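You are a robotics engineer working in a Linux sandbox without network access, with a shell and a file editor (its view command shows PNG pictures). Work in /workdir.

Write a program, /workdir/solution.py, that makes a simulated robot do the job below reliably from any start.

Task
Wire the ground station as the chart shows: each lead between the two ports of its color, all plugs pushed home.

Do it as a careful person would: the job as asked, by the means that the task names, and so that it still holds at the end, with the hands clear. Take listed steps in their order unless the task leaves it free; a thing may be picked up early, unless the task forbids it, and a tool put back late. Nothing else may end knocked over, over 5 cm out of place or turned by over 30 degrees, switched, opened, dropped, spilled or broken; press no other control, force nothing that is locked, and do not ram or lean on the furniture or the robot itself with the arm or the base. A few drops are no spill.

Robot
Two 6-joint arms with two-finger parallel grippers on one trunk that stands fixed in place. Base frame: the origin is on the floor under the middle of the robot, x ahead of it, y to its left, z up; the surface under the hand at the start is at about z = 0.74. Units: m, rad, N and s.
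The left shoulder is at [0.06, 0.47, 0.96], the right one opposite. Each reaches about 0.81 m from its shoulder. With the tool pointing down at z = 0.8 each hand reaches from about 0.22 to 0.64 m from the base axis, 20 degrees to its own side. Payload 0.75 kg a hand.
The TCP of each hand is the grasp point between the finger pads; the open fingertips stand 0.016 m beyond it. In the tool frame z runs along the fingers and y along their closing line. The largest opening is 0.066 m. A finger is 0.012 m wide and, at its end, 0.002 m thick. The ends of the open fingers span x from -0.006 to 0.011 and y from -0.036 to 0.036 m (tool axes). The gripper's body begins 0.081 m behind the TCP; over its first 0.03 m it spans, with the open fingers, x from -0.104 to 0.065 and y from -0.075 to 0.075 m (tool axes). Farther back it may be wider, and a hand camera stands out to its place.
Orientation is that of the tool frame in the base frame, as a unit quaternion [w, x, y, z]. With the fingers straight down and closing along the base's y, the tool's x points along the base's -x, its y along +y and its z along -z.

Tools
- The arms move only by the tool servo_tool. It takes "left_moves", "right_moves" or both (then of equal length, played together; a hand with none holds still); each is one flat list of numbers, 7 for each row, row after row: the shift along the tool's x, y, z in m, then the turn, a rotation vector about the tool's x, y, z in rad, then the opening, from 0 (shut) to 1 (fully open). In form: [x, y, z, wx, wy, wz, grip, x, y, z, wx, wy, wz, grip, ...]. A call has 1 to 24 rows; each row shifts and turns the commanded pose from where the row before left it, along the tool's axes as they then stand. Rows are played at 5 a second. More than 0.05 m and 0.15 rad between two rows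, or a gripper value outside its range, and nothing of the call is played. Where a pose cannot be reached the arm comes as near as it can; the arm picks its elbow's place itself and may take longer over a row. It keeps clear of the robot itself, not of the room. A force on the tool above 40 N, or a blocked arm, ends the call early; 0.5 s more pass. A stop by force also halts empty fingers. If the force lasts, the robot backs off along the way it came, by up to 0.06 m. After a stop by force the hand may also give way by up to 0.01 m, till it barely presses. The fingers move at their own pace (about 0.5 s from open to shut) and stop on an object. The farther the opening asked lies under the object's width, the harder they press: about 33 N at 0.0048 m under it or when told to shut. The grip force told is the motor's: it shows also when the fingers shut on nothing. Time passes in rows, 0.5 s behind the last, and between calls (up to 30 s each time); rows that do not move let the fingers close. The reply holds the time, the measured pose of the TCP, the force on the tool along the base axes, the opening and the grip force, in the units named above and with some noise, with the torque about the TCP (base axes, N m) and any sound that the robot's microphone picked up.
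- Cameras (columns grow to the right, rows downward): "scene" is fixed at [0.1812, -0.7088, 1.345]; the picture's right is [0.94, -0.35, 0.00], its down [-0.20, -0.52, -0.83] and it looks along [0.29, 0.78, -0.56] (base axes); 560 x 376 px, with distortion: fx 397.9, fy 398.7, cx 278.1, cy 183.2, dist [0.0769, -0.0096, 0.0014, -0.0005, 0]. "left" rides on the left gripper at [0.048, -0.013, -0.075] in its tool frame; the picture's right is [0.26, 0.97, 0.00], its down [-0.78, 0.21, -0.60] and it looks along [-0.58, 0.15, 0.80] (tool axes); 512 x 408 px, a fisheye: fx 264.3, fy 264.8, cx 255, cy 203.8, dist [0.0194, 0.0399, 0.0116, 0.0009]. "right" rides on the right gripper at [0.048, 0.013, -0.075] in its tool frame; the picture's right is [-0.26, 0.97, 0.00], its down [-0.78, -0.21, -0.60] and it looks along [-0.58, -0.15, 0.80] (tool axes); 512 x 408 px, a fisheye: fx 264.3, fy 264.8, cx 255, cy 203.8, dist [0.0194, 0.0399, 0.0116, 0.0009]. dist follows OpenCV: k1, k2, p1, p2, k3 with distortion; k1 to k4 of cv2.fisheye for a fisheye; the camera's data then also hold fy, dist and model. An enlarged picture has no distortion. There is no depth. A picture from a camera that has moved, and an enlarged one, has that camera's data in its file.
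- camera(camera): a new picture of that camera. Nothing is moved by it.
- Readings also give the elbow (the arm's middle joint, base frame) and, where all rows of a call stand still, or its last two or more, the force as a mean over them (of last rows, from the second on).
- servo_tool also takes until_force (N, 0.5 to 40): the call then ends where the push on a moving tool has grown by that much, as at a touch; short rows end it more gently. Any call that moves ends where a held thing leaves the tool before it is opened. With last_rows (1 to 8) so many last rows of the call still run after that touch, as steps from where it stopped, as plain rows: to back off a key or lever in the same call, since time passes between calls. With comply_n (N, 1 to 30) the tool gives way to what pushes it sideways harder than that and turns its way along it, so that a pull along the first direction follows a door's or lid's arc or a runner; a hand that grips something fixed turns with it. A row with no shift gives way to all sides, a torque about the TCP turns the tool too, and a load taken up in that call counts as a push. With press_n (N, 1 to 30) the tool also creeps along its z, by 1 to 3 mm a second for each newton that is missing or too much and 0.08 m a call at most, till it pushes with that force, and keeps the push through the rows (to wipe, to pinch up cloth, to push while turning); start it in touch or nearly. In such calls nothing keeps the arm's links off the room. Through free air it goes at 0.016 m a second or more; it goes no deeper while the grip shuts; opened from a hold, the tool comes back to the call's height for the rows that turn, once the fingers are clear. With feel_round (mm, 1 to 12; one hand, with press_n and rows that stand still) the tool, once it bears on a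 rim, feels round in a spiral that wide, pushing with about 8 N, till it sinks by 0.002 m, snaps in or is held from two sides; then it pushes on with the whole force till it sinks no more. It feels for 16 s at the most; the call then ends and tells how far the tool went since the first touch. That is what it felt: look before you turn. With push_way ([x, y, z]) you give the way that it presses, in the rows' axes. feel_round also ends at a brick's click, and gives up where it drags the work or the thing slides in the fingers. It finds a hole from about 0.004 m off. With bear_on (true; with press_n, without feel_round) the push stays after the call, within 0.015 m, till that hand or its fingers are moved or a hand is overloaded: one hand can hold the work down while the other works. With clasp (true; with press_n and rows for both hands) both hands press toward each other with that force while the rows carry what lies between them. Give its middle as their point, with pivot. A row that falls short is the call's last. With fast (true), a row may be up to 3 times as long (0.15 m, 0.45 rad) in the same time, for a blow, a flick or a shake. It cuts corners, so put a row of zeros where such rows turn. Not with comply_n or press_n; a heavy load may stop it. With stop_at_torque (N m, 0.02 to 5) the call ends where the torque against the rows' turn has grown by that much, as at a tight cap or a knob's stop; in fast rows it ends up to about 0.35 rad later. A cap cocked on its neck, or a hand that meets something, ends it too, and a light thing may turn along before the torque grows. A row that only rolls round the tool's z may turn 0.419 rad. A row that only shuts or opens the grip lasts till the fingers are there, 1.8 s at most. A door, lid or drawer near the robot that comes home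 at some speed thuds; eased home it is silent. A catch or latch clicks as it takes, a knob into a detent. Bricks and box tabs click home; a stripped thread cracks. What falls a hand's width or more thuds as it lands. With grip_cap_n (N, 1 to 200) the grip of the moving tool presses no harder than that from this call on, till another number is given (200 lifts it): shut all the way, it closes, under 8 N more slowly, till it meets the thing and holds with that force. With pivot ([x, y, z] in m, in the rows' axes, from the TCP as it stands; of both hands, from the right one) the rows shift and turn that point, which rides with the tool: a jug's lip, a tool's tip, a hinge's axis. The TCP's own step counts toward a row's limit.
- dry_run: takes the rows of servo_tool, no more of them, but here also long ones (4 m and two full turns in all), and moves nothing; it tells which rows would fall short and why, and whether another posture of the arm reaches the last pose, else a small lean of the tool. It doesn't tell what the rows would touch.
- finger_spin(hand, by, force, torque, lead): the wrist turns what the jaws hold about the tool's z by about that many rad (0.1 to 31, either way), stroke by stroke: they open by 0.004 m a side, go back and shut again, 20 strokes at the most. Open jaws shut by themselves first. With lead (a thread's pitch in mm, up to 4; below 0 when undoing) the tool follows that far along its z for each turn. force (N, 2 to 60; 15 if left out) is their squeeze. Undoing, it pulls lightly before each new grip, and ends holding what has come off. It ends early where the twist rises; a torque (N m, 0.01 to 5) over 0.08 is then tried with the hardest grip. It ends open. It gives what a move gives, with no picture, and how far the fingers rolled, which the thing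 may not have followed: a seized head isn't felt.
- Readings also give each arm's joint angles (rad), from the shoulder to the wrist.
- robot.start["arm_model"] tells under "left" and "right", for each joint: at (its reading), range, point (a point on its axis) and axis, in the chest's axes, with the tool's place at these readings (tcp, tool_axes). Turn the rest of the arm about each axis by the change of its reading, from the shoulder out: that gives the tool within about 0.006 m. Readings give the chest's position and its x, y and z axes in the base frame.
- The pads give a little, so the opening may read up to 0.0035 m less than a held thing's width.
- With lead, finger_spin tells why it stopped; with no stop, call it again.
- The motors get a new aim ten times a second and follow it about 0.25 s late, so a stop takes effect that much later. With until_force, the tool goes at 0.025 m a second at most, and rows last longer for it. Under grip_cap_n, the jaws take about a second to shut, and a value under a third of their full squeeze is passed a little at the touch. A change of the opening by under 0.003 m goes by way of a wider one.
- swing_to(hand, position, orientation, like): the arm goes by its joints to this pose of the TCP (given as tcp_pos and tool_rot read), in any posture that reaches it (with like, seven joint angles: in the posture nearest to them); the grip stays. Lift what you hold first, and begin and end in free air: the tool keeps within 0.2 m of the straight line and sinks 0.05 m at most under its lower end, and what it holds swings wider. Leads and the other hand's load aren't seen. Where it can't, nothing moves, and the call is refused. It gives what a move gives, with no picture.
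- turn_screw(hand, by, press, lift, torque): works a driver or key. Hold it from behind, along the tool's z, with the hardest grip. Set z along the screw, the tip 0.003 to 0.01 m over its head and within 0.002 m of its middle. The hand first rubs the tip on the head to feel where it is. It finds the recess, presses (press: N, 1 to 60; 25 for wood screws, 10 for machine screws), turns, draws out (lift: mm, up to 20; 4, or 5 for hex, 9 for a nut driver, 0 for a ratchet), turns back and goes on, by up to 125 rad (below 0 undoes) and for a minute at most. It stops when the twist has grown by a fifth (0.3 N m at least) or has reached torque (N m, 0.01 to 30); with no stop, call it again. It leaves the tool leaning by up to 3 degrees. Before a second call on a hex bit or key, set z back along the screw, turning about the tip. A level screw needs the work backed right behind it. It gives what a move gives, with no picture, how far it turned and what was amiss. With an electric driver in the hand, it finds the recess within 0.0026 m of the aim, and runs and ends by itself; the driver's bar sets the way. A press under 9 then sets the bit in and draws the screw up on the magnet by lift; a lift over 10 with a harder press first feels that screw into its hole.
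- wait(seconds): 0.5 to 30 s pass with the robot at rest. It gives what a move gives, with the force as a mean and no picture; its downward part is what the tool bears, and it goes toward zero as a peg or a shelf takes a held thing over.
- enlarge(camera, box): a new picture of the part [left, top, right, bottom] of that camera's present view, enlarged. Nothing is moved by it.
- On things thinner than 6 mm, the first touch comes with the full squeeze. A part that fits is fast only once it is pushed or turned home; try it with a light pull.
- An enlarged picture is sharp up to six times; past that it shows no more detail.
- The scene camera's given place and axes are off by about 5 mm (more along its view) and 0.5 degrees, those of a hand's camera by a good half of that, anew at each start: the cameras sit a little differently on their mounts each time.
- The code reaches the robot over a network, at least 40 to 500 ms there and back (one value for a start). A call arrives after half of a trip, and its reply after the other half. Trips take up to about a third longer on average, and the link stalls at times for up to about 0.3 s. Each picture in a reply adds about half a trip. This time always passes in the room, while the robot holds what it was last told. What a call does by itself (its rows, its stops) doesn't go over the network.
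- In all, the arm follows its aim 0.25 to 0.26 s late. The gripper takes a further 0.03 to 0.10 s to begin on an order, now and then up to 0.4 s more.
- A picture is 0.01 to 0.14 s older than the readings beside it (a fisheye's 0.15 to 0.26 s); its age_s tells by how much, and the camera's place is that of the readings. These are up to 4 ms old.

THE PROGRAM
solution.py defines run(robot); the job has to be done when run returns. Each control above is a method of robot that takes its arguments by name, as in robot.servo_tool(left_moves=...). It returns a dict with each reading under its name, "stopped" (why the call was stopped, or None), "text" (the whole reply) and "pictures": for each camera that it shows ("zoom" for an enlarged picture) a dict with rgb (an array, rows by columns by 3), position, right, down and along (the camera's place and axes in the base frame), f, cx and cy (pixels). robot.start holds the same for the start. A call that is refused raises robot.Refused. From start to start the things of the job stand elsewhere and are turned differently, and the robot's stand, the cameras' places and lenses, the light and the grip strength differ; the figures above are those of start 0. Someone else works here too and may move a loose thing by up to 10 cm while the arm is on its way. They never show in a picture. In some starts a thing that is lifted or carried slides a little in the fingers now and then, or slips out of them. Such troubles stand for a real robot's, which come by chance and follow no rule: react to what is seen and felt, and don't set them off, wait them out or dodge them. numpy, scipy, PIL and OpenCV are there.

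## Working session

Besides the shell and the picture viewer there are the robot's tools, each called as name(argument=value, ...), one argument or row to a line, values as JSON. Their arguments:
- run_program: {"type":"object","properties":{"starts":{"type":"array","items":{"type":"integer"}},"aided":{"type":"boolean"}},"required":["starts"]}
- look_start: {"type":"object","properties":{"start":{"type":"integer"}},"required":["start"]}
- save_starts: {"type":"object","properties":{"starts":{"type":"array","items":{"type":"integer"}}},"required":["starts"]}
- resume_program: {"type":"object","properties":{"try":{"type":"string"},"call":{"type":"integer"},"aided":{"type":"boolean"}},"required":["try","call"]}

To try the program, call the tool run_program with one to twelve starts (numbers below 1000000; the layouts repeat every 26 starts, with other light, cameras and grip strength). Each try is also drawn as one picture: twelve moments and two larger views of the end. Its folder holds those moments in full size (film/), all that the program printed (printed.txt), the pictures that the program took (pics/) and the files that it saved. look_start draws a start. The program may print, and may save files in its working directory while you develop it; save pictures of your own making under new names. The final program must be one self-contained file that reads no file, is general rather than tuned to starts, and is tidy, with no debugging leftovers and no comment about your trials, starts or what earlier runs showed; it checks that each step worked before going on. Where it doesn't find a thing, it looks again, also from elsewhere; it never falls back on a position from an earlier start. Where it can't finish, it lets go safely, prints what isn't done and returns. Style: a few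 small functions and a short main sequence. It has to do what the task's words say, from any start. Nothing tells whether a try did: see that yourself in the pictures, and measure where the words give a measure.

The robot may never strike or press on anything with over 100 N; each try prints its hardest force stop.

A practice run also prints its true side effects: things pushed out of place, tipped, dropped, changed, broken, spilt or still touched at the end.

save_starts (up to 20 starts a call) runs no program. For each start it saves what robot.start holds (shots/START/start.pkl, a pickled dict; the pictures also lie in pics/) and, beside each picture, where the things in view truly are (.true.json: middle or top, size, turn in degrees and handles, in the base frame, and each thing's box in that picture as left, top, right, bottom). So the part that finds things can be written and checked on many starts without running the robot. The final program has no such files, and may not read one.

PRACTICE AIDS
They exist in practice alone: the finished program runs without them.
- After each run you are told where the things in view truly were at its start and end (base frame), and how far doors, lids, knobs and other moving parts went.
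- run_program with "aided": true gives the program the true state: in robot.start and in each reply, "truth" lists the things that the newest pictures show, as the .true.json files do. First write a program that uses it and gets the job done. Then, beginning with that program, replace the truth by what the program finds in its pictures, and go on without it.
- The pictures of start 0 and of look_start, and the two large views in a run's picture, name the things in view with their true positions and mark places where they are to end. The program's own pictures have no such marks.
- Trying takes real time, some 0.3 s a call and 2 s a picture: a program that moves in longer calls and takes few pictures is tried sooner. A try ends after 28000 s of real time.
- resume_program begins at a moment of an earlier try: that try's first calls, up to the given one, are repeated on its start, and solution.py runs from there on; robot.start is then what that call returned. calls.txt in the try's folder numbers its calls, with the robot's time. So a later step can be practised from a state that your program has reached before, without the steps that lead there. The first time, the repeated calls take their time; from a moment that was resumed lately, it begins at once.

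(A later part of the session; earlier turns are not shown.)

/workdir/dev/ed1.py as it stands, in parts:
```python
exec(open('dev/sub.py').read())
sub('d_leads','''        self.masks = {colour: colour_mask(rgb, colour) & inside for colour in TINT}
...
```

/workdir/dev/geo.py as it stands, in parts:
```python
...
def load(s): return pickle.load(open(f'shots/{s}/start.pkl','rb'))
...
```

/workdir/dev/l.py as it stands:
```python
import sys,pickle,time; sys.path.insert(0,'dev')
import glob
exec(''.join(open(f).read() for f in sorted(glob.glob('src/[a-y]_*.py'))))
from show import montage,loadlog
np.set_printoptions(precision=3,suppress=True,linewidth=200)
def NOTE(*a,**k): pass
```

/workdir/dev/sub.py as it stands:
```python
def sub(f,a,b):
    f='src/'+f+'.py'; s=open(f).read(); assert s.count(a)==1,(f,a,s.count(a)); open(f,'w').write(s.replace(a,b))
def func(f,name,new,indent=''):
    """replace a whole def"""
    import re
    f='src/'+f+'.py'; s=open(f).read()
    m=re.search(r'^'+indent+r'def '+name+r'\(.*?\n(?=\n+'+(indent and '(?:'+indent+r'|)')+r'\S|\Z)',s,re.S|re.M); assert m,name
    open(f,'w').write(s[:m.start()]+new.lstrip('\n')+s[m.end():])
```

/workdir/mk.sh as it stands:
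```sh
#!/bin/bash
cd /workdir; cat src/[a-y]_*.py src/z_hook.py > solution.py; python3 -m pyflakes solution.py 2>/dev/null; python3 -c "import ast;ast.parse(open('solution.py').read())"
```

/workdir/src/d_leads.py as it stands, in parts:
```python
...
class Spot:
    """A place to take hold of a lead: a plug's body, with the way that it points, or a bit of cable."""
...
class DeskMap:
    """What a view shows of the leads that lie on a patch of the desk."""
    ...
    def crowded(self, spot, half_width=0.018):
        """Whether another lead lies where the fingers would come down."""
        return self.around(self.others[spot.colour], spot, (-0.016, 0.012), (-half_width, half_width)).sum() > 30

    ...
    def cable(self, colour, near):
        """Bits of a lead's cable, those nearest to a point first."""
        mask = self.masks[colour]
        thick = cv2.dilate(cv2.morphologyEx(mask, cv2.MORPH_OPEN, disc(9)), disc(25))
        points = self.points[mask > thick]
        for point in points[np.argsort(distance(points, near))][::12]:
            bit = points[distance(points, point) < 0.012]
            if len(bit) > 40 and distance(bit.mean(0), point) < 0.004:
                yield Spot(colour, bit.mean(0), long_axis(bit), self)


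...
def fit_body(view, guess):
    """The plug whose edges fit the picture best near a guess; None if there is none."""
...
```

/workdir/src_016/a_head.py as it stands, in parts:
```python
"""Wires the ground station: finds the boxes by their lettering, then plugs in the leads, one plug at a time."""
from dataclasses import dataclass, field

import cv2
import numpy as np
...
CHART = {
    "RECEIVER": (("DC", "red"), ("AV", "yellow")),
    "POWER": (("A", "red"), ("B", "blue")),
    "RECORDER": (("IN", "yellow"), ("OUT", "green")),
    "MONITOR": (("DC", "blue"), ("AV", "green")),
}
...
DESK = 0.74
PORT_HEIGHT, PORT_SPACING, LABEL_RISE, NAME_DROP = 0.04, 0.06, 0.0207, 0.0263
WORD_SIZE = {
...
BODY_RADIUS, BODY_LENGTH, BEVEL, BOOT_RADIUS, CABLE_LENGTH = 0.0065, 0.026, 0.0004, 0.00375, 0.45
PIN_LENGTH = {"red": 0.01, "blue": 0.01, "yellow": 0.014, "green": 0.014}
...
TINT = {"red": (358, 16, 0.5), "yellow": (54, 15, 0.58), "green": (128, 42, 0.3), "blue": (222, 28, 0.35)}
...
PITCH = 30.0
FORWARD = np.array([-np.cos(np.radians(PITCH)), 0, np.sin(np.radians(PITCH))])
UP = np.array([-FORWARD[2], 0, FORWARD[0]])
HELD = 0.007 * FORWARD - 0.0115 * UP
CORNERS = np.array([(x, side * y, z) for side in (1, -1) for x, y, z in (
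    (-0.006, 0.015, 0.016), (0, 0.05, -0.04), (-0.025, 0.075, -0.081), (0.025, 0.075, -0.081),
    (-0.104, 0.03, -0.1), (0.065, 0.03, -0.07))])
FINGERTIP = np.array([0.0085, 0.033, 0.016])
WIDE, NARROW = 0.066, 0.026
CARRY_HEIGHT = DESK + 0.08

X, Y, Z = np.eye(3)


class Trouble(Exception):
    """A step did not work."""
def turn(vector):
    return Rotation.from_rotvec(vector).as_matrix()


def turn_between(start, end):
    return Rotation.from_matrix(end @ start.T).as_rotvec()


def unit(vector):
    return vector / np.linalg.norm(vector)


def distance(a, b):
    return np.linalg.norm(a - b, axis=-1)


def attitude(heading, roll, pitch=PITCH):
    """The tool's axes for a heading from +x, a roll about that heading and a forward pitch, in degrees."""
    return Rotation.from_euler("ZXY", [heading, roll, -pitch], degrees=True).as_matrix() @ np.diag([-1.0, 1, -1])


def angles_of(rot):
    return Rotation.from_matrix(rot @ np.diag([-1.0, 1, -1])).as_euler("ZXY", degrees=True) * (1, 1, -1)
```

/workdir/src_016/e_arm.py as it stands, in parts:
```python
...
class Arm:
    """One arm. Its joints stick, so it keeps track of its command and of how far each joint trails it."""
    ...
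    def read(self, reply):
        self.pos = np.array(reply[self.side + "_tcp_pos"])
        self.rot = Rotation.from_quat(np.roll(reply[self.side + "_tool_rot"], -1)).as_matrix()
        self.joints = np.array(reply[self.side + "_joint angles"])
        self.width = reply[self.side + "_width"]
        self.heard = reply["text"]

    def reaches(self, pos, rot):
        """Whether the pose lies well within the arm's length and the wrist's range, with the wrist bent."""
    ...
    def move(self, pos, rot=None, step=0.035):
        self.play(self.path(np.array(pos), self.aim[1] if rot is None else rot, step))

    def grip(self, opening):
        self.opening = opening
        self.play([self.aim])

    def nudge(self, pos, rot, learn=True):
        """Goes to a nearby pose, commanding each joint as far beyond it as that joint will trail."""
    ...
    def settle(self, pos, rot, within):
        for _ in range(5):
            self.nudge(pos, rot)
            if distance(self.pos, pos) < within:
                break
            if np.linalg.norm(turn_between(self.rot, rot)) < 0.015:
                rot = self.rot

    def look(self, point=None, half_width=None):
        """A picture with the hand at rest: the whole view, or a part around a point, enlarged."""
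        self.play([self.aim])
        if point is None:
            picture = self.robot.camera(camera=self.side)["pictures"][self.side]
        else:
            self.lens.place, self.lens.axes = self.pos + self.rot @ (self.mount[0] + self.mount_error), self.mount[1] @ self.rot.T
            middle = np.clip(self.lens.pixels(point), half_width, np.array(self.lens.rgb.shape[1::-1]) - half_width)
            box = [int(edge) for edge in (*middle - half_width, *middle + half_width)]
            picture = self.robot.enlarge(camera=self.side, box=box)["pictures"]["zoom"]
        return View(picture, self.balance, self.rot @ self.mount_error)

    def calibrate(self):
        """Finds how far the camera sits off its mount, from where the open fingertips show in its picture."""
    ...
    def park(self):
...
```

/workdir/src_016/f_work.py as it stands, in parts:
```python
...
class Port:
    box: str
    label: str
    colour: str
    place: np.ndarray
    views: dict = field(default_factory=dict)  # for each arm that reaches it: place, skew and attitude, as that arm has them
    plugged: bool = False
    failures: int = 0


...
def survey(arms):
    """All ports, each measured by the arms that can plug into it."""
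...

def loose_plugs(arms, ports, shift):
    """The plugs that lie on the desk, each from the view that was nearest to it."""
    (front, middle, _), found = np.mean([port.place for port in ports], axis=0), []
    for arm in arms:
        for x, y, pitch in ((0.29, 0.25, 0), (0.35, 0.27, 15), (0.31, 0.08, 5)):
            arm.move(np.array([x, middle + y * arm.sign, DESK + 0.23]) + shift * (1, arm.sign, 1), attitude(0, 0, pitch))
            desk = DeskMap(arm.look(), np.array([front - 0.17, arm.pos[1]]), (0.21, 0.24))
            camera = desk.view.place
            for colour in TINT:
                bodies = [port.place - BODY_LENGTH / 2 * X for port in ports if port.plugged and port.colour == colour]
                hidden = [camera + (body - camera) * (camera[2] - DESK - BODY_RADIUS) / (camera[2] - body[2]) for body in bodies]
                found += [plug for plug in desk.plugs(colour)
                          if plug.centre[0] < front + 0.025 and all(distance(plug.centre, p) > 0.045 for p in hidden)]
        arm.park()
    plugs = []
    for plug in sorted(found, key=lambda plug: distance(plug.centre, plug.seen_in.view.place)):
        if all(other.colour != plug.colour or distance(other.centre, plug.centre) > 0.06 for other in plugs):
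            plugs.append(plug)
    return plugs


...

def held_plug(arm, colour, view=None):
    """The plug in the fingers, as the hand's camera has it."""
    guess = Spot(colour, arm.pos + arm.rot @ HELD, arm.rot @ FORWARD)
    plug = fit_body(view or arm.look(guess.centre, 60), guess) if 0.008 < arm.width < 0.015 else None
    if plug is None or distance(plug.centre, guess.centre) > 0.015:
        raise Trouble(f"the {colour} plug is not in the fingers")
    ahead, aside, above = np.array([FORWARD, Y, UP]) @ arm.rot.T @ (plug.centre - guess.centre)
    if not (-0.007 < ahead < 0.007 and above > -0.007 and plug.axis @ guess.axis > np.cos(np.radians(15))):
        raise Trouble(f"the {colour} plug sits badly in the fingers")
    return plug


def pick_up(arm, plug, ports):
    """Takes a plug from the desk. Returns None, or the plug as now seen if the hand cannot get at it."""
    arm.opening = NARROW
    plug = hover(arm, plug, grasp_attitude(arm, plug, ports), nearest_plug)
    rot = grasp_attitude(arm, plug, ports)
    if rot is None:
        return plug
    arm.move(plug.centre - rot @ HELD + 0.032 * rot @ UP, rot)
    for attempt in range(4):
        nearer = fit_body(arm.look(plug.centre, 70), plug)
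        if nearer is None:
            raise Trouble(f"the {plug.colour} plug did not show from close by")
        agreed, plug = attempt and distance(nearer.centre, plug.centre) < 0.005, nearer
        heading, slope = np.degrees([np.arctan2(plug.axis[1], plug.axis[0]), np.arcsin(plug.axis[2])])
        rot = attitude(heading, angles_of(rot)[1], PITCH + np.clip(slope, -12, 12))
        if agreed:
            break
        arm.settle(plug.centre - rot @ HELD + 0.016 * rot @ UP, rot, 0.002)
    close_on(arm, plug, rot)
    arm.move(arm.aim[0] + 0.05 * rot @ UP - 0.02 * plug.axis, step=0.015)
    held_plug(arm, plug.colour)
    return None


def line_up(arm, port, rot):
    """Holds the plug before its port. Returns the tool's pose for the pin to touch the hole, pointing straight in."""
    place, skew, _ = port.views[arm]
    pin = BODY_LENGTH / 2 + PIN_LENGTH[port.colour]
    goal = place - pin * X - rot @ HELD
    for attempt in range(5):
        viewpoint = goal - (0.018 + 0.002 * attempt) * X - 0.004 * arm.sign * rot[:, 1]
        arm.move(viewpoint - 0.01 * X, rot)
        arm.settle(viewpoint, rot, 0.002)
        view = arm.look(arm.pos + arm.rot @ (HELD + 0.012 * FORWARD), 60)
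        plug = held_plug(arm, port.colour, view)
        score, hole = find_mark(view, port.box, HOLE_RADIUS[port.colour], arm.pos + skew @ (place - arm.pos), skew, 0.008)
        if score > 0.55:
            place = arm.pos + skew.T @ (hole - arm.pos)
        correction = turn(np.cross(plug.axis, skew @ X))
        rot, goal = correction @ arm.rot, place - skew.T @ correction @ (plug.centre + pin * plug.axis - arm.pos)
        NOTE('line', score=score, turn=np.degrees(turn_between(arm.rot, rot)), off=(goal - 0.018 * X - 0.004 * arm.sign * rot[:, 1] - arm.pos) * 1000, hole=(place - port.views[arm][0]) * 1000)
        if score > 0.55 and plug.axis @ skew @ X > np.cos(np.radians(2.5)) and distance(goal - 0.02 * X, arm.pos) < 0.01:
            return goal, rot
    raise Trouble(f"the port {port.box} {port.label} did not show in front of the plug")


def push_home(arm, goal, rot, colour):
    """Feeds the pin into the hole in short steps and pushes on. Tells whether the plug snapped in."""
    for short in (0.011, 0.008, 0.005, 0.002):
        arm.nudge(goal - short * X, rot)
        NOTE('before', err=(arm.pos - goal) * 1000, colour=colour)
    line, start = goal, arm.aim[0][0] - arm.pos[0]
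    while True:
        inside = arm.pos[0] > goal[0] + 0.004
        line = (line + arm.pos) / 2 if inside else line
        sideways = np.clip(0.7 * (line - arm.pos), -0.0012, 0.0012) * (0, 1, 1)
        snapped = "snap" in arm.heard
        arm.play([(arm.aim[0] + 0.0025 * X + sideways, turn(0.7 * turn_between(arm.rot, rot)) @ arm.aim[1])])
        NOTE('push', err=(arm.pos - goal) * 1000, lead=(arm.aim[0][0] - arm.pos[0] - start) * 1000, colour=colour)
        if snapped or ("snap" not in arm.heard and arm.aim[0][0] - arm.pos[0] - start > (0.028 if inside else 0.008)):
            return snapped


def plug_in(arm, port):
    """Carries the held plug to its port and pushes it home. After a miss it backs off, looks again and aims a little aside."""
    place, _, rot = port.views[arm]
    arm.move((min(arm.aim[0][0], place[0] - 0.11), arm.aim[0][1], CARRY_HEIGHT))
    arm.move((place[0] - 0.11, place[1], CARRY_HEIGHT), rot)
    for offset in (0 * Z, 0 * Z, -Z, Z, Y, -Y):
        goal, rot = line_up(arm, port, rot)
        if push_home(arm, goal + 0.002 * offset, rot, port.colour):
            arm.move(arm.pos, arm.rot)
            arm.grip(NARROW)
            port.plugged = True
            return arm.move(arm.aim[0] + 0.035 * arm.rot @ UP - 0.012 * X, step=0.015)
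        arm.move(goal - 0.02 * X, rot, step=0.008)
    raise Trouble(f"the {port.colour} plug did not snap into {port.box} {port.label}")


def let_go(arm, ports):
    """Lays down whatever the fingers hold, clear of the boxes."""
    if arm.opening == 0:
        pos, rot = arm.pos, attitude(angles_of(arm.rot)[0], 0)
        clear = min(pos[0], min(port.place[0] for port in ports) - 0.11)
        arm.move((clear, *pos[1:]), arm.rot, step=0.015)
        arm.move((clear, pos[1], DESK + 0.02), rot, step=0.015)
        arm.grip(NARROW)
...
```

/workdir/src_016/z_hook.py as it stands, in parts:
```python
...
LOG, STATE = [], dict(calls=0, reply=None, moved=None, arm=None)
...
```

View /workdir/v/g.png

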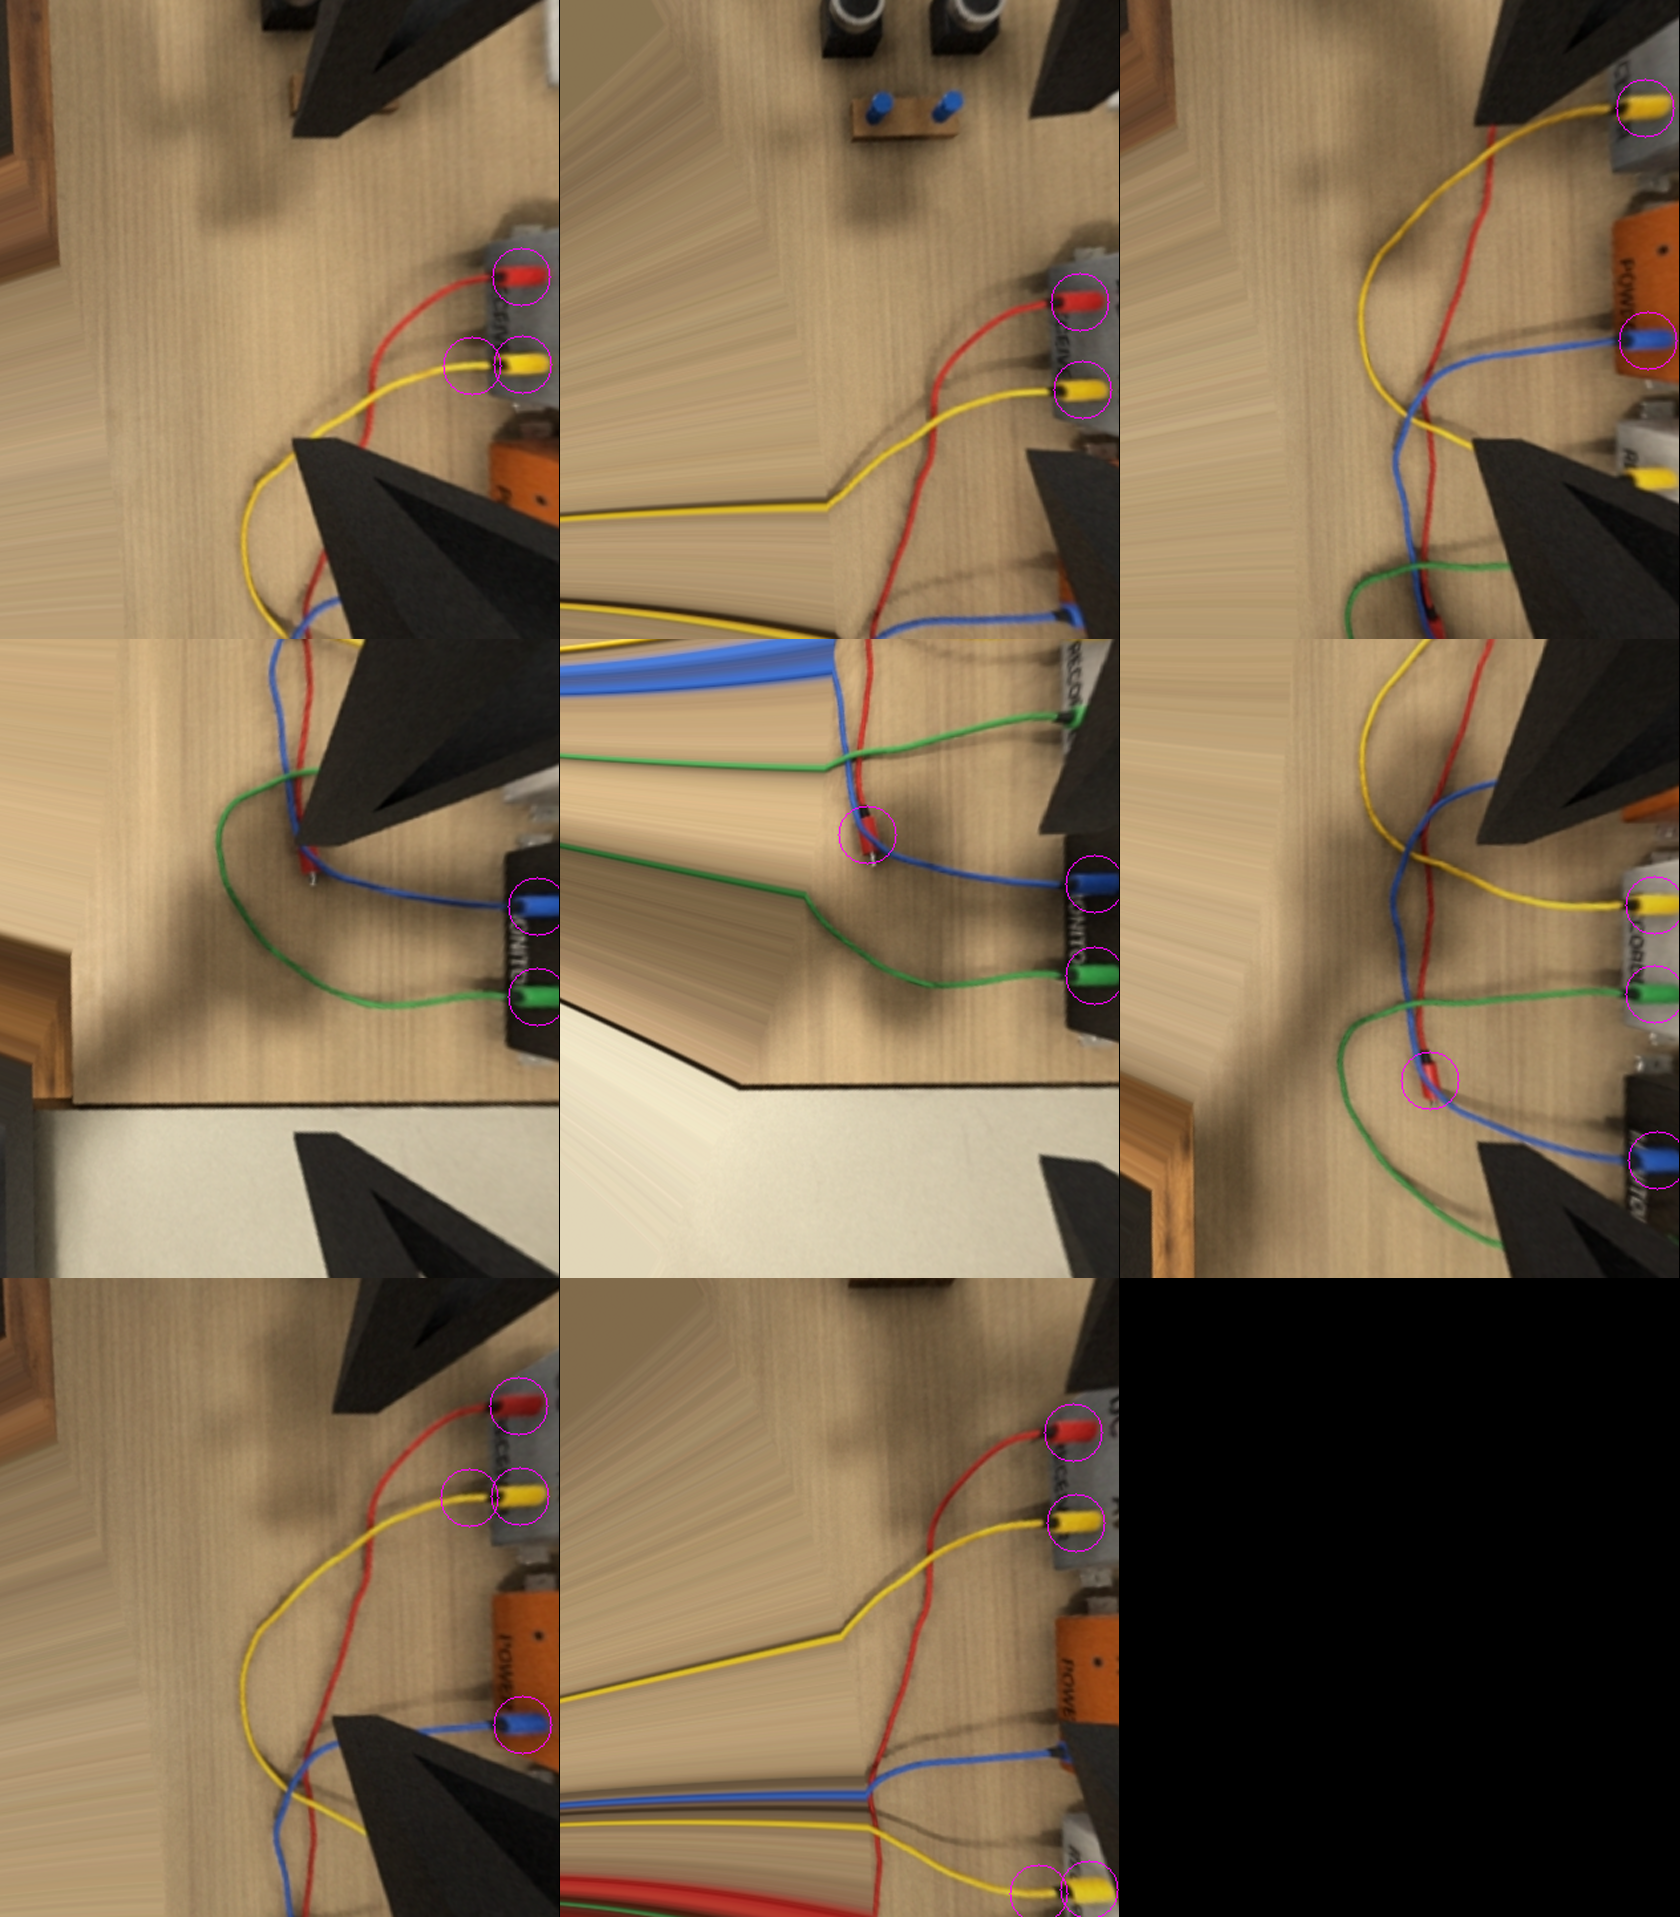

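```bash
cd /workdir && cat > dev/ed2.py <<'EOF'
exec(open('dev/sub.py').read())
sub('a_head','''from dataclasses import dataclass, field
''','''from dataclasses import dataclass, field
from itertools import islice, product
''')
sub('a_head','''WIDE, NARROW = 0.066, 0.026
CARRY_HEIGHT = DESK + 0.08
''','''WIDE, NARROW = 0.066, 0.026
CARRY_HEIGHT = DESK + 0.08

# When a look finds nothing, the next is taken from this much farther forward, outward and up.
LOOK_SHIFTS = np.array([(0, 0, 0), (0.02, -0.06, 0), (-0.03, 0.07, 0.02)])
MOST_ROUNDS = 36
''')
sub('a_head','''PORT_HEIGHT, PORT_SPACING''','''LOW_BOX, TALL_BOX = 0.1, 0.17
PORT_HEIGHT, PORT_SPACING''')
sub('d_leads','''        for point in points[np.argsort(distance(points, near))][::12]:''','''        for point in points[np.argsort(distance(points, near))][::20]:''')
func('e_arm','play','''
    def call(self, tool, **arguments):
        try:
            return getattr(self.robot, tool)(**arguments)
        except self.robot.Refused as refusal:
            raise Trouble(f"the robot refused {tool}: {refusal}")

    def play(self, poses):
        for first in range(0, len(poses), 24):
            part, rows = poses[first:first + 24], []
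            for (last_pos, last_rot), (pos, rot) in zip([self.aim] + part, part):
                rows += [*last_rot.T @ (pos - last_pos), *last_rot.T @ turn_between(last_rot, rot), self.opening / WIDE]
            reply = self.call("servo_tool", **{self.side + "_moves": [float(number) for number in rows]})
            self.read(reply)
            self.aim = part[-1]
            if reply["stopped"] or "out of reach" in reply["text"]:
                self.aim = self.pos, self.rot
                raise Trouble(f"the {self.side} arm did not get through: {reply['stopped'] or 'out of reach'}")
''','    ')
sub('e_arm','self.robot.camera(camera=self.side)','self.call("camera", camera=self.side)')
sub('e_arm','self.robot.enlarge(camera=self.side, box=box)','self.call("enlarge", camera=self.side, box=box)')
s=open('src/f_work.py').read()
head=s[:s.index('def loose_plugs')]
head=head.replace('''    plugged: bool = False
    failures: int = 0
''','''    seat: tuple = None  # while a plug is in: the arm that put it there, with a pose from which it shows
    tries: int = 0
    failures: int = 0  # since the lead was last moved
    tugs: int = 0
''')
line_up=s[s.index('def line_up'):s.index('def push_home')]
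held=s[s.index('def held_plug'):s.index('def pick_up')].replace('above > -0.007','above > -0.004')
new=head+'''def look_over(arms, ports, shift):
    """For each arm, maps of its side of the desk."""
    (front, middle, _), desks = np.mean([port.place for port in ports], axis=0), {arm: [] for arm in arms}
    for arm in arms:
        for x, y, pitch in ((0.29, 0.25, 0), (0.35, 0.27, 15), (0.31, 0.08, 5)):
            outward = np.clip(middle * arm.sign + y + shift[1], -0.02, 0.4)
            arm.move((x + shift[0], outward * arm.sign, DESK + 0.23 + shift[2]), attitude(0, 0, pitch))
            desks[arm].append(DeskMap(arm.look(), np.array([front - 0.17, arm.pos[1]]), (0.21, 0.24)))
        arm.park()
    return desks


def lies_loose(spot, ports):
    """Whether a spot lies before the boxes, and is not the image of a plug that is already in."""
    camera = spot.seen_in.view.place
    seated = np.array([port.place - back * X for port in ports if port.seat and port.colour == spot.colour
                       for back in (0.013, 0.05)]).reshape(-1, 3)
    images = camera + (seated - camera) * (camera[2] - spot.centre[2]) / (camera[2] - seated[:, 2:])
    return spot.centre[0] < ports[0].place[0] + 0.025 and all(distance(images, spot.centre) > 0.04)


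def loose_plugs(desks, ports):
    """The plugs that are still to go in, each from the view that was nearest to it."""
    found = [plug for desk in sum(desks.values(), []) for colour in TINT for plug in desk.plugs(colour)
             if port_for(plug, ports) and lies_loose(plug, ports)]
    plugs = []
    for plug in sorted(found, key=lambda plug: distance(plug.centre, plug.seen_in.view.place)):
        if all(other.colour != plug.colour or distance(other.centre, plug.centre) > 0.06 for other in plugs):
            plugs.append(plug)
    return plugs


def cable_ends(desks, ports):
    """For each lead whose plug does not show, the bit of its cable that lies farthest from its ports."""
    for colour in {port.colour for port in ports if not port.seat}:
        anchor = max((port for port in ports if port.colour == colour), key=lambda port: bool(port.seat)).place
        bits = [bit for desk in sum(desks.values(), []) for bit in desk.cable(colour, anchor)
                if bit.centre[0] < anchor[0] - 0.01 and distance(bit.centre, anchor) < CABLE_LENGTH + 0.08]
        if bits:
            yield max(bits, key=lambda bit: distance(bit.centre, anchor))


def clear_of_boxes(points, ports):
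    tall = [port.place[1] for port in ports if port.box == "MONITOR"]
    heights = np.where((np.abs(points[:, 1:2] - tall) < 0.075).any(1), TALL_BOX, LOW_BOX)
    front = min(ports, key=lambda port: abs(port.place[1] - points[0, 1])).place[0]
    return all((points[:, 0] < front - 0.012) | (points[:, 2] > DESK + heights))


def grasp_attitude(arm, spot, ports, most_slant):
    """How the arm can take hold of a spot, slanted to it as little as the boxes and its reach allow; None if it cannot."""
    heading, slope = np.degrees([np.arctan2(spot.axis[1], spot.axis[0]), np.arcsin(spot.axis[2])])
    if any(port.seat and distance(port.place - 0.02 * X, spot.centre) < 0.075 for port in ports):
        return None
    for slant in sorted(np.arange(-most_slant, most_slant + 1, 10), key=abs):
        rot = attitude(heading + slant, 0, PITCH + np.clip(slope, -12, 12))
        pos = spot.centre - rot @ HELD
        if abs(heading + slant) < 135 and clear_of_boxes(pos + CORNERS @ rot.T, ports) and arm.reaches(pos, rot):
            return rot
    return None


def hover(arm, spot, rot, locate):
    """Brings the hand over a spot, and finds the spot and how to take it anew in the view from there."""
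    for _ in range(3):
        arm.opening = NARROW + 0.014 * np.linalg.norm(np.cross(spot.axis, rot @ FORWARD))
        pos = spot.centre - rot @ HELD
        arm.move(pos - 0.1 * rot[:, 2] if arm.reaches(pos - 0.1 * rot[:, 2], rot) else pos + 0.06 * Z, rot)
        nearer, rot = locate(DeskMap(arm.look(), spot.centre, (0.14, 0.14)), spot)
        if rot is None:
            break
        if distance(nearer.centre, spot.centre) < 0.04:
            return nearer, rot
        spot = nearer
    raise Trouble(f"the {spot.colour} lead did not lie to hand where it had been seen")


def close_on(arm, spot, rot):
    """Lowers the fingers on both sides of a spot till their tips rest on the desk, shuts them and lifts it."""
    pos, up = spot.centre - rot @ HELD, rot @ UP
    arm.opening = NARROW + 0.014 * np.linalg.norm(np.cross(spot.axis, rot @ FORWARD))
    arm.settle(pos + 0.012 * up, rot, 0.0012)
    arm.nudge(pos + 0.004 * up, rot, learn=False)
    lag = arm.pos - arm.aim[0]
    for _ in range(12):
        arm.move(arm.aim[0] - 0.002 * up)
        NOTE('  down', at=np.array([FORWARD, Y, UP]) @ rot.T @ (arm.pos - pos) * 1000, turn=np.degrees(turn_between(rot, arm.rot)), F=np.array(STATE['moved'][arm.side + '_wrist_force']))
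        if (arm.pos - arm.aim[0] - lag) @ up > 0.0035:
            break
    arm.grip(0)
    arm.grip(0)
    NOTE(' shut', at=np.array([FORWARD, Y, UP]) @ rot.T @ (arm.pos - pos) * 1000, slant=float(np.degrees(np.arcsin(np.cross(spot.axis, rot @ FORWARD)[2]))), w=arm.width * 1000)
    arm.move(arm.aim[0] + 0.04 * up - 0.015 * rot @ FORWARD, step=0.015)
    if arm.width < 0.0008:
        raise Trouble(f"the fingers missed the {spot.colour} lead")


'''+held+'''def pick_up(arm, plug, ports):
    def locate(desk, plug):
        nearer = min(desk.plugs(plug.colour), key=lambda other: distance(other.centre, plug.centre), default=None)
        return nearer, nearer and grasp_attitude(arm, nearer, ports, 40)

    plug, rot = hover(arm, plug, grasp_attitude(arm, plug, ports, 40), locate)
    arm.move(plug.centre - rot @ HELD + 0.032 * rot @ UP, rot)
    for attempt in range(4):
        nearer = fit_body(arm.look(plug.centre, 70), plug)
        rot = nearer and grasp_attitude(arm, nearer, ports, 40)
        if rot is None:
            raise Trouble(f"from close by, the {plug.colour} plug did not lie to hand")
        agreed, plug = attempt and distance(nearer.centre, plug.centre) < 0.005, nearer
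        if agreed:
            break
        arm.settle(plug.centre - rot @ HELD + 0.016 * rot @ UP, rot, 0.002)
    close_on(arm, plug, rot)
    held_plug(arm, plug.colour)


'''+line_up+'''def push_home(arm, goal, rot, colour):
    """Feeds the pin into the hole in short steps and pushes on. Tells whether the plug snapped in."""
    for short in (0.011, 0.008, 0.005, 0.002):
        arm.nudge(goal - short * X, rot)
        NOTE('before', err=(arm.pos - goal) * 1000, colour=colour)
    line, lag = goal, arm.aim[0][0] - arm.pos[0]
    while True:
        depth, lead = arm.pos[0] - goal[0], arm.aim[0][0] - arm.pos[0] - lag
        snapped, inside = "snap" in arm.heard, depth > 0.004
        if not snapped and (lead > (0.018 if inside else 0.008) or depth > PIN_LENGTH[colour] + 0.009):
            return False
        line = (line + arm.pos) / 2 if inside else line
        sideways = np.clip(0.7 * (line - arm.pos), -0.0012, 0.0012) * (0, 1, 1)
        arm.play([(arm.aim[0] + 0.0025 * X + sideways, turn(0.7 * turn_between(arm.rot, rot)) @ arm.aim[1])])
        NOTE('push', err=(arm.pos - goal) * 1000, lead=(arm.aim[0][0] - arm.pos[0] - lag) * 1000, colour=colour)
        if snapped:
            return True


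def is_seated(port):
    """Whether the plug shows home in its port."""
    arm, pos, rot = port.seat
    body = port.views[arm][0] - BODY_LENGTH / 2 * X
    for shift in (0 * X, 0.01 * Z, -0.01 * X):
        arm.move(pos + shift, rot, step=0.015)
        plug = fit_body(arm.look(body, 60), Spot(port.colour, body, X))
        off = plug and port.views[arm][1].T @ (plug.centre - arm.pos) - (body - arm.pos)
        NOTE('seated', port=port.box + port.label, off=plug and off * 1000)
        if plug and off[0] > -0.005 and np.linalg.norm(off) < 0.01:
            return True
    return False


def plug_in(arm, port):
    """Carries the held plug to its port and pushes it home. After a miss it backs off, looks again and aims a little aside."""
    place, _, rot = port.views[arm]
    arm.move((min(arm.aim[0][0], place[0] - 0.11), arm.aim[0][1], CARRY_HEIGHT))
    arm.move((place[0] - 0.11, place[1], CARRY_HEIGHT), rot)
    for offset in (0 * Z, 0 * Z, -Z, Z, Y, -Y):
        goal, rot = line_up(arm, port, rot)
        if push_home(arm, goal + 0.002 * offset, rot, port.colour):
            arm.move(arm.pos, arm.rot)
            arm.grip(NARROW)
            port.seat = arm, arm.pos + 0.035 * arm.rot @ UP - 0.012 * X, arm.rot
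            if is_seated(port):
                return
            port.seat = None
            break
        arm.move(goal - 0.02 * X, rot, step=0.008)
    raise Trouble(f"the {port.colour} plug did not snap into {port.box} {port.label}")


def check_all(arms, ports):
    """Looks at every plug once more, and counts a port as free if its plug has come out."""
    for arm in arms:
        arm.opening = NARROW
        for port in ports:
            if port.seat and port.seat[0] is arm:
                before = port.seat[1] + (-0.05, 0, 0.02)
                arm.move(before, port.seat[2])
                port.seat = port.seat if is_seated(port) else None
                arm.move(before)
        arm.park()


def holds(arm, desk, near, ports, most_slant):
    """The free bits of a lead's cable that the arm can take, nearest to a spot first, each with its attitude."""
    for bit in desk.cable(near.colour, near.centre):
        for way in sorted((1, -1), key=lambda way: -way * bit.axis @ near.axis):
            spot = Spot(bit.colour, bit.centre, way * bit.axis, desk)
            rot = None if desk.crowded(spot, 0.02) else grasp_attitude(arm, spot, ports, most_slant)
            if rot is not None:
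                yield spot, rot


def drag_cost(desks, plug, port, ports, spot, end):
    """How poor a choice it is to drag a spot of the cable to this end, with the plug trailing behind."""
    length, way = distance(spot.centre, plug.centre), unit(plug.centre - end)
    slack = [max(distance(spot.centre, other.place), CABLE_LENGTH - 1.2 * length) - distance(end, other.place)
             for other in ports if other.seat and other.colour == plug.colour]
    if distance(end, plug.centre) < length + 0.05 or min(slack, default=0) < 0:
        return np.inf
    drawn = Spot(plug.colour, end + (length + 0.015) * way, way)
    cost = length + distance(end, spot.centre) + 0.3 * any(desk.crowded(drawn, 0.025) for desk in sum(desks.values(), []))
    if arm_for(drawn, port, ports, 0) is None:
        cost += 1 + 4 * distance(drawn.centre, port.place - 0.17 * X)
    return cost


def plan_tug(desks, plug, port, ports):
    """The arm, the bit of cable, the attitude and the end of a drag that brings a plug to hand; None if there is none."""
    ends = [np.array([x, y, plug.centre[2]]) for x, y in product(np.arange(0.26, 0.43, 0.04), np.arange(-0.36, 0.37, 0.04))]
    plans = []
    for arm in desks:
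        for desk in desks[arm]:
            usable = (hold for hold in holds(arm, desk, plug, ports, 40)
                      if distance(hold[0].centre, plug.centre) > 0.045 + 0.02 * (port.tugs % 3))
            for spot, rot in islice(usable, 0, 12, 5):
                slant = np.linalg.norm(np.cross(spot.axis, rot @ FORWARD))
                plans += [(drag_cost(desks, plug, port, ports, spot, end) + 0.15 * slant, arm, spot, rot, end)
                          for end in ends if arm.reaches(end - rot @ HELD, rot)]
    cost, *plan = min(plans, key=lambda plan: plan[0], default=[np.inf])
    NOTE('plan', cost=float(cost), n=len(plans))
    return plan if cost < np.inf else None


def tug(arm, spot, rot, end, ports):
    """Takes a lead by its cable and drags it along the desk."""
    def locate(desk, spot):
        return next(holds(arm, desk, spot, ports, 50), (None, None))

    spot, rot = hover(arm, spot, rot, locate)
    for height in (0.032, 0.018):
        arm.move(spot.centre - rot @ HELD + height * Z, rot)
        spot, rot = locate(DeskMap(arm.look(), spot.centre, (0.05, 0.05)), spot)
        if rot is None:
            raise Trouble("from close by, the cable did not lie to hand")
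    close_on(arm, Spot(spot.colour, spot.centre + 0.004 * rot @ FORWARD, spot.axis), rot)
    arm.move((*(end - rot @ HELD)[:2], DESK + 0.045), step=0.015)
    NOTE('dragged', w=arm.width * 1000)


def withdraw(arm, ports):
    """Lays down whatever the fingers hold, clear of the boxes, and parks the arm."""
    for _ in range(3):
        try:
            if arm.opening == 0 and arm.width > 0.0008:
                clear = min(arm.pos[0], ports[0].place[0] - 0.11)
                arm.move((clear, *arm.pos[1:]), arm.rot, step=0.015)
                arm.nudge(np.array([clear, arm.pos[1], DESK + 0.027]), attitude(angles_of(arm.rot)[0], 0), learn=False)
            arm.grip(arm.opening or NARROW)
            return arm.park()
        except Trouble as trouble:
            print(trouble)
            arm.opening = NARROW


def port_for(plug, ports):
    """Of the free ports of a plug's colour, the one toward which it lies."""
    free = [port for port in ports if port.colour == plug.colour and not port.seat]
    return min(free, key=lambda port: abs(port.place - plug.centre - 0.15 * plug.axis)[1], default=None)


def arm_for(plug, port, ports, most_slant=20):
    """The arm that reaches the port and can take the plug most squarely; None if there is none."""
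    arms = sorted(port.views, key=lambda arm: distance(arm.shoulder, plug.centre))
    return next((arm for slant in range(0, most_slant + 1, 10) for arm in arms
                 if grasp_attitude(arm, plug, ports, slant) is not None), None)


def urgency(plug, ports):
    """Plugs near the boxes come first, before cables hang over them. One that its other end will draw along can wait."""
    port = port_for(plug, ports)
    drawn_along = arm_for(plug, port, ports) is None and any(
        other is not port and other.colour == plug.colour and not other.seat
        and distance(other.place, plug.centre) > CABLE_LENGTH + 0.08 for other in ports)
    waits = 0.15 * (drawn_along and plug.centre[0] < port.place[0] - 0.09) + 0.04 * plug.seen_in.crowded(plug)
    return plug.centre[0] - waits + (0.15 - 0.04 * port.tries if port.tries else 0)


def handle(desks, plug, ports, in_sight):
    """Plugs a plug in, or draws it to a better place if it cannot be picked up where it lies."""
    port = port_for(plug, ports)
    arm = arm_for(plug, port, ports) if in_sight else None
    awkward = arm is None or port.failures > 1 or (plug.seen_in.crowded(plug) and port.tugs < 2)
    NOTE('handle', colour=plug.colour, at=plug.centre, port=port.box + port.label, arm=arm and arm.side, awkward=awkward, crowded=plug.seen_in.crowded(plug))
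    drag = plan_tug(desks, plug, port, ports) if awkward else None
    port.tries += 1
    try:
        if drag:
            arm, port.failures, port.tugs = drag[0], 0, port.tugs + 1
            NOTE('tug', arm=arm.side, at=drag[1].centre, angles=angles_of(drag[2]), end=drag[3])
            tug(*drag, ports)
        elif arm:
            pick_up(arm, plug, ports)
            plug_in(arm, port)
    except Trouble as trouble:
        print(trouble)
        port.failures += 1
    if arm:
        withdraw(arm, ports)


def wire(arms, ports):
    """Looks at the desk and deals with the most urgent plug, till all plugs are seen to be home."""
    misses = 0
    for _ in range(MOST_ROUNDS):
        desks = look_over(arms, ports, LOOK_SHIFTS[misses % len(LOOK_SHIFTS)])
        plugs = loose_plugs(desks, ports)
        misses = 0 if plugs else misses + 1
        if plugs:
            handle(desks, max(plugs, key=lambda plug: urgency(plug, ports)), ports, in_sight=True)
        elif misses % len(LOOK_SHIFTS) == 0:
            for end in islice(cable_ends(desks, ports), 1):
                handle(desks, end, ports, in_sight=False)
        if all(port.seat for port in ports):
            check_all(arms, ports)
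        if all(port.seat for port in ports):
            return


def run(robot):
    arms, ports = [Arm(robot, side) for side in ("left", "right")], []
    try:
        for arm in arms:
            arm.calibrate()
            arm.park()
        ports = survey(arms)
        if ports:
            wire(arms, ports)
    except Trouble as trouble:
        print(trouble)
        for arm in arms:
            withdraw(arm, ports)
    done = {(port.box, port.label) for port in ports if port.seat}
    missing = [f"{box} {label}" for box in CHART for label, _ in CHART[box] if (box, label) not in done]
    print("Not plugged in: " + ", ".join(missing) if missing else "All eight plugs are home.")
'''
open('src/f_work.py','w').write(new)
EOF
python3 dev/ed2.py && ./mk.sh && cat > dev/t1.py <<'EOF'
# offline: which arm / slant / tug for each true plug; view poses reachable
exec(open('dev/l.py').read())
import json
class R: pass
def setup(s):
    r=R(); r.start=pickle.load(open(f'shots/{s}/start.pkl','rb')); arms=[Arm(r,x) for x in ('left','right')]
    T={}; off=0
    for c in ('scene','left','right'):
        for t in json.load(open(f'shots/{s}/pics/000_{c}.true.json'))['things']:
            if t['name']=='peg block': off=t['centre'][1]-0.415
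            if 'plug' in t['name']: T[(t['name'].split()[0],'L' if t['centre'][1]>0.03 else 'R')]=t
    ports=[]
    for box,y in zip(CHART,(0.24,0.085,-0.07,-0.24)):
        for m,d in zip(CHART[box],(0.03,-0.03)):
            p=Port(box,*m,np.array([0.53,y+off+d,0.78]))
            for arm in arms:
                rot = attitude(0, arm.sign * np.interp(arm.sign * (y+off), (-0.01, 0.12, 0.18, 0.33), (-20, 0, 0, 15)))
                if arm.reaches(p.place - BODY_LENGTH / 2 * X - rot @ HELD, rot): p.views[arm]=(p.place,np.eye(3),rot)
            ports.append(p)
    return arms,ports,T,off
if __name__=='__main__':
  for s in range(26):
    arms,ports,T,off=setup(s); row=f'{s:2d} {off:+.2f} '+' '.join(''.join(a.side[0] for a in p.views).ljust(2) for p in ports)+' | '
    for c in ('red','blue','yellow','green'):
        for k in 'LR':
            t=T.get((c,k))
            if not t: row+='   ?   '; continue
            h=np.radians(t['yaw']); ax=np.array([np.cos(h),np.sin(h),0]); 
            ax*=np.sign(ax[1])*(1 if k=='L' else -1)
            pl=Spot(c,np.array(t['centre']),ax); port=port_for(pl,ports); a=arm_for(pl,port,ports)
            if a is None: row+=f' {c[0]}{k}:tug'
            else:
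                rot=grasp_attitude(a,pl,ports,40); sl=np.degrees(np.arcsin(np.cross(ax,rot@FORWARD)[2])); pos=pl.centre-rot@HELD
                row+=f" {c[0]}{k}:{a.side[0]}{abs(sl)/10:.0f}{' ' if a.reaches(pos-0.1*rot[:,2],rot) else '!' if a.reaches(pos+0.06*Z,rot) else '#'}"
    print(row)
  from r1 import ik
  for sh in LOOK_SHIFTS:
    for m in (-0.1,0,0.1):
        print(sh,m,[ (lambda d,e:(round(d,2),e.round(1).tolist()))(*ik(1,np.array((x+sh[0],np.clip(m+y+sh[1],-0.02,0.4),DESK+0.23+sh[2])),attitude(0,0,p))) for x,y,p in ((0.29, 0.25, 0), (0.35, 0.27, 15), (0.31, 0.08, 5))])
EOF
python3 dev/t1.py
```

```text
 0 +0.00 l  l  l  lr lr r  r  r  |  rL:tug rR:l2  bL:tug bR:r0  yL:l0  yR:tug gL:tug gR:r0 
 1 +0.00 l  l  l  lr lr r  r  r  |  rL:l2  rR:tug bL:l0  bR:tug yL:tug yR:r0  gL:tug gR:r0 
 2 +0.00 l  l  l  lr lr r  r  r  |  rL:l1  rR:tug bL:tug bR:r0  yL:tug yR:tug gL:tug gR:r0 
 3 +0.05 l  l  l  l  lr lr r  r  |  rL:tug rR:l0  bL:l0  bR:tug yL:tug yR:r0  gL:tug gR:r0 
 4 +0.00 l  l  l  lr lr r  r  r  |  rL:tug rR:tug bL:l0  bR:tug yL:l0! yR:tug gL:tug gR:tug
 5 +0.00 l  l  l  lr lr r  r  r  |  rL:l0  rR:tug bL:tug bR:r0  yL:tug yR:r0  gL:tug gR:tug
 6 +0.05 l  l  l  l  lr lr r  r  |  rL:tug rR:tug bL:tug bR:r0  yL:tug yR:r0  gL:tug gR:r0 
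 7 +0.00 l  l  l  lr lr r  r  r  |  rL:l0  rR:tug bL:l1  bR:tug yL:l0  yR:tug gL:tug gR:tug
 8 +0.00 l  l  l  lr lr r  r  r  |  rL:l2  rR:tug bL:tug bR:tug yL:l0  yR:tug gL:tug gR:tug
 9 +0.00 l  l  l  lr lr r  r  r  |  rL:l0  rR:tug bL:tug bR:tug yL:tug yR:r0  gL:tug gR:tug
10 +0.00 l  l  l  lr lr r  r  r  |  rL:tug rR:tug bL:tug bR:r0  yL:l1  yR:tug gL:tug gR:r0 
11 +0.00 l  l  l  lr lr r  r  r  |  rL:l0  rR:tug bL:l1  bR:tug yL:tug yR:r0  gL:tug gR:tug
12 +0.00 l  l  l  lr lr r  r  r  |  rL:l1  rR:tug bL:tug bR:r0  yL:tug yR:tug gL:tug gR:r0 
13 -0.05 l  l  l  lr r  r  r  r  |  rL:l0  rR:tug bL:tug bR:r0  yL:tug yR:tug gL:tug gR:tug
14 -0.10 l  l  lr lr r  r  r  r  |  rL:tug rR:r0  bL:tug bR:r1  yL:l0  yR:tug gL:tug gR:r0!
15 +0.05 l  l  l  l  lr lr r  r  |  rL:tug rR:tug bL:l0  bR:tug yL:tug yR:r0  gL:tug gR:tug
16 +0.10 l  l  l  l  l  lr r  r  |  rL:tug rR:tug bL:l0  bR:tug yL:l2  yR:tug gL:tug gR:r0 
17 +0.00 l  l  l  lr lr r  r  r  |  rL:l0  rR:tug bL:tug bR:r0  yL:tug yR:r0  gL:tug gR:r0 
18 -0.10 l  l  lr lr r  r  r  r  |  rL:tug rR:tug bL:tug bR:r1  yL:l0  yR:tug gL:tug gR:tug
19 +0.00 l  l  l  lr lr r  r  r  |  rL:l0  rR:tug bL:l0  bR:tug yL:l0  yR:tug gL:tug gR:r0 
20 +0.10 l  l  l  l  l  lr r  r  |  rL:tug rR:tug bL:l2  bR:tug yL:tug yR:l2  gL:tug gR:tug
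21 +0.00 l  l  l  lr lr r  r  r  |  rL:l0  rR:tug bL:l0  bR:tug yL:tug yR:r0  gL:tug gR:tug
22 +0.00 l  l  l  lr lr r  r  r  |  rL:tug rR:tug bL:l1  bR:tug yL:tug yR:r0  gL:tug gR:tug
23 +0.00 l  l  l  lr lr r  r  r  |  rL:tug rR:tug bL:tug bR:r0  yL:l0  yR:tug gL:tug gR:r0 
24 +0.00 l  l  l  lr lr r  r  r  |  rL:l0! rR:tug bL:tug bR:r0! yL:tug yR:r0  gL:tug gR:r0 
25 +0.05 l  l  l  l  lr lr r  r  |  rL:l1! rR:tug bL:tug bR:r0  yL:tug yR:tug gL:tug gR:r0 
[0. 0. 0.] -0.1 [(np.float64(0.45), [0.0, 1.3, -0.9]), (np.float64(0.43), [0.2, 1.1, -1.0]), (np.float64(0.58), [0.1, 1.6, -1.1])]
[0. 0. 0.] 0 [(np.float64(0.38), [0.0, 1.3, -0.8]), (np.float64(0.37), [0.2, 1.0, -0.8]), (np.float64(0.5), [0.1, 1.4, -1.0])]
[0. 0. 0.] 0.1 [(np.float64(0.33), [-0.0, 1.3, -0.5]), (np.float64(0.33), [0.1, 1.0, -0.4]), (np.float64(0.43), [0.1, 1.2, -0.9])]
[ 0.02 -0.06  0.  ] -0.1 [(np.float64(0.5), [0.0, 1.4, -1.0]), (np.float64(0.49), [0.2, 1.2, -1.0]), (np.float64(0.59), [0.1, 1.7, -1.1])]
[ 0.02 -0.06  0.  ] 0 [(np.float64(0.43), [0.0, 1.3, -0.8]), (np.float64(0.42), [0.2, 1.1, -0.9]), (np.float64(0.56), [0.1, 1.5, -1.1])]
[ 0.02 -0.06  0.  ] 0.1 [(np.float64(0.37), [0.0, 1.3, -0.6]), (np.float64(0.37), [0.2, 1.0, -0.6]), (np.float64(0.48), [0.1, 1.3, -1.0])]
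[-0.03  0.07  0.02] -0.1 [(np.float64(0.39), [0.0, 1.3, -0.9]), (np.float64(0.38), [0.2, 1.1, -0.9]), (np.float64(0.52), [0.1, 1.4, -1.1])]
[-0.03  0.07  0.02] 0 [(np.float64(0.34), [-0.0, 1.3, -0.6]), (np.float64(0.33), [0.2, 1.1, -0.6]), (np.float64(0.44), [0.1, 1.3, -1.0])]
[-0.03  0.07  0.02] 0.1 [(np.float64(0.31), [-0.0, 1.4, -0.3]), (np.float64(0.31), [0.1, 1.1, -0.4]), (np.float64(0.38), [0.1, 1.3, -0.8])]
```

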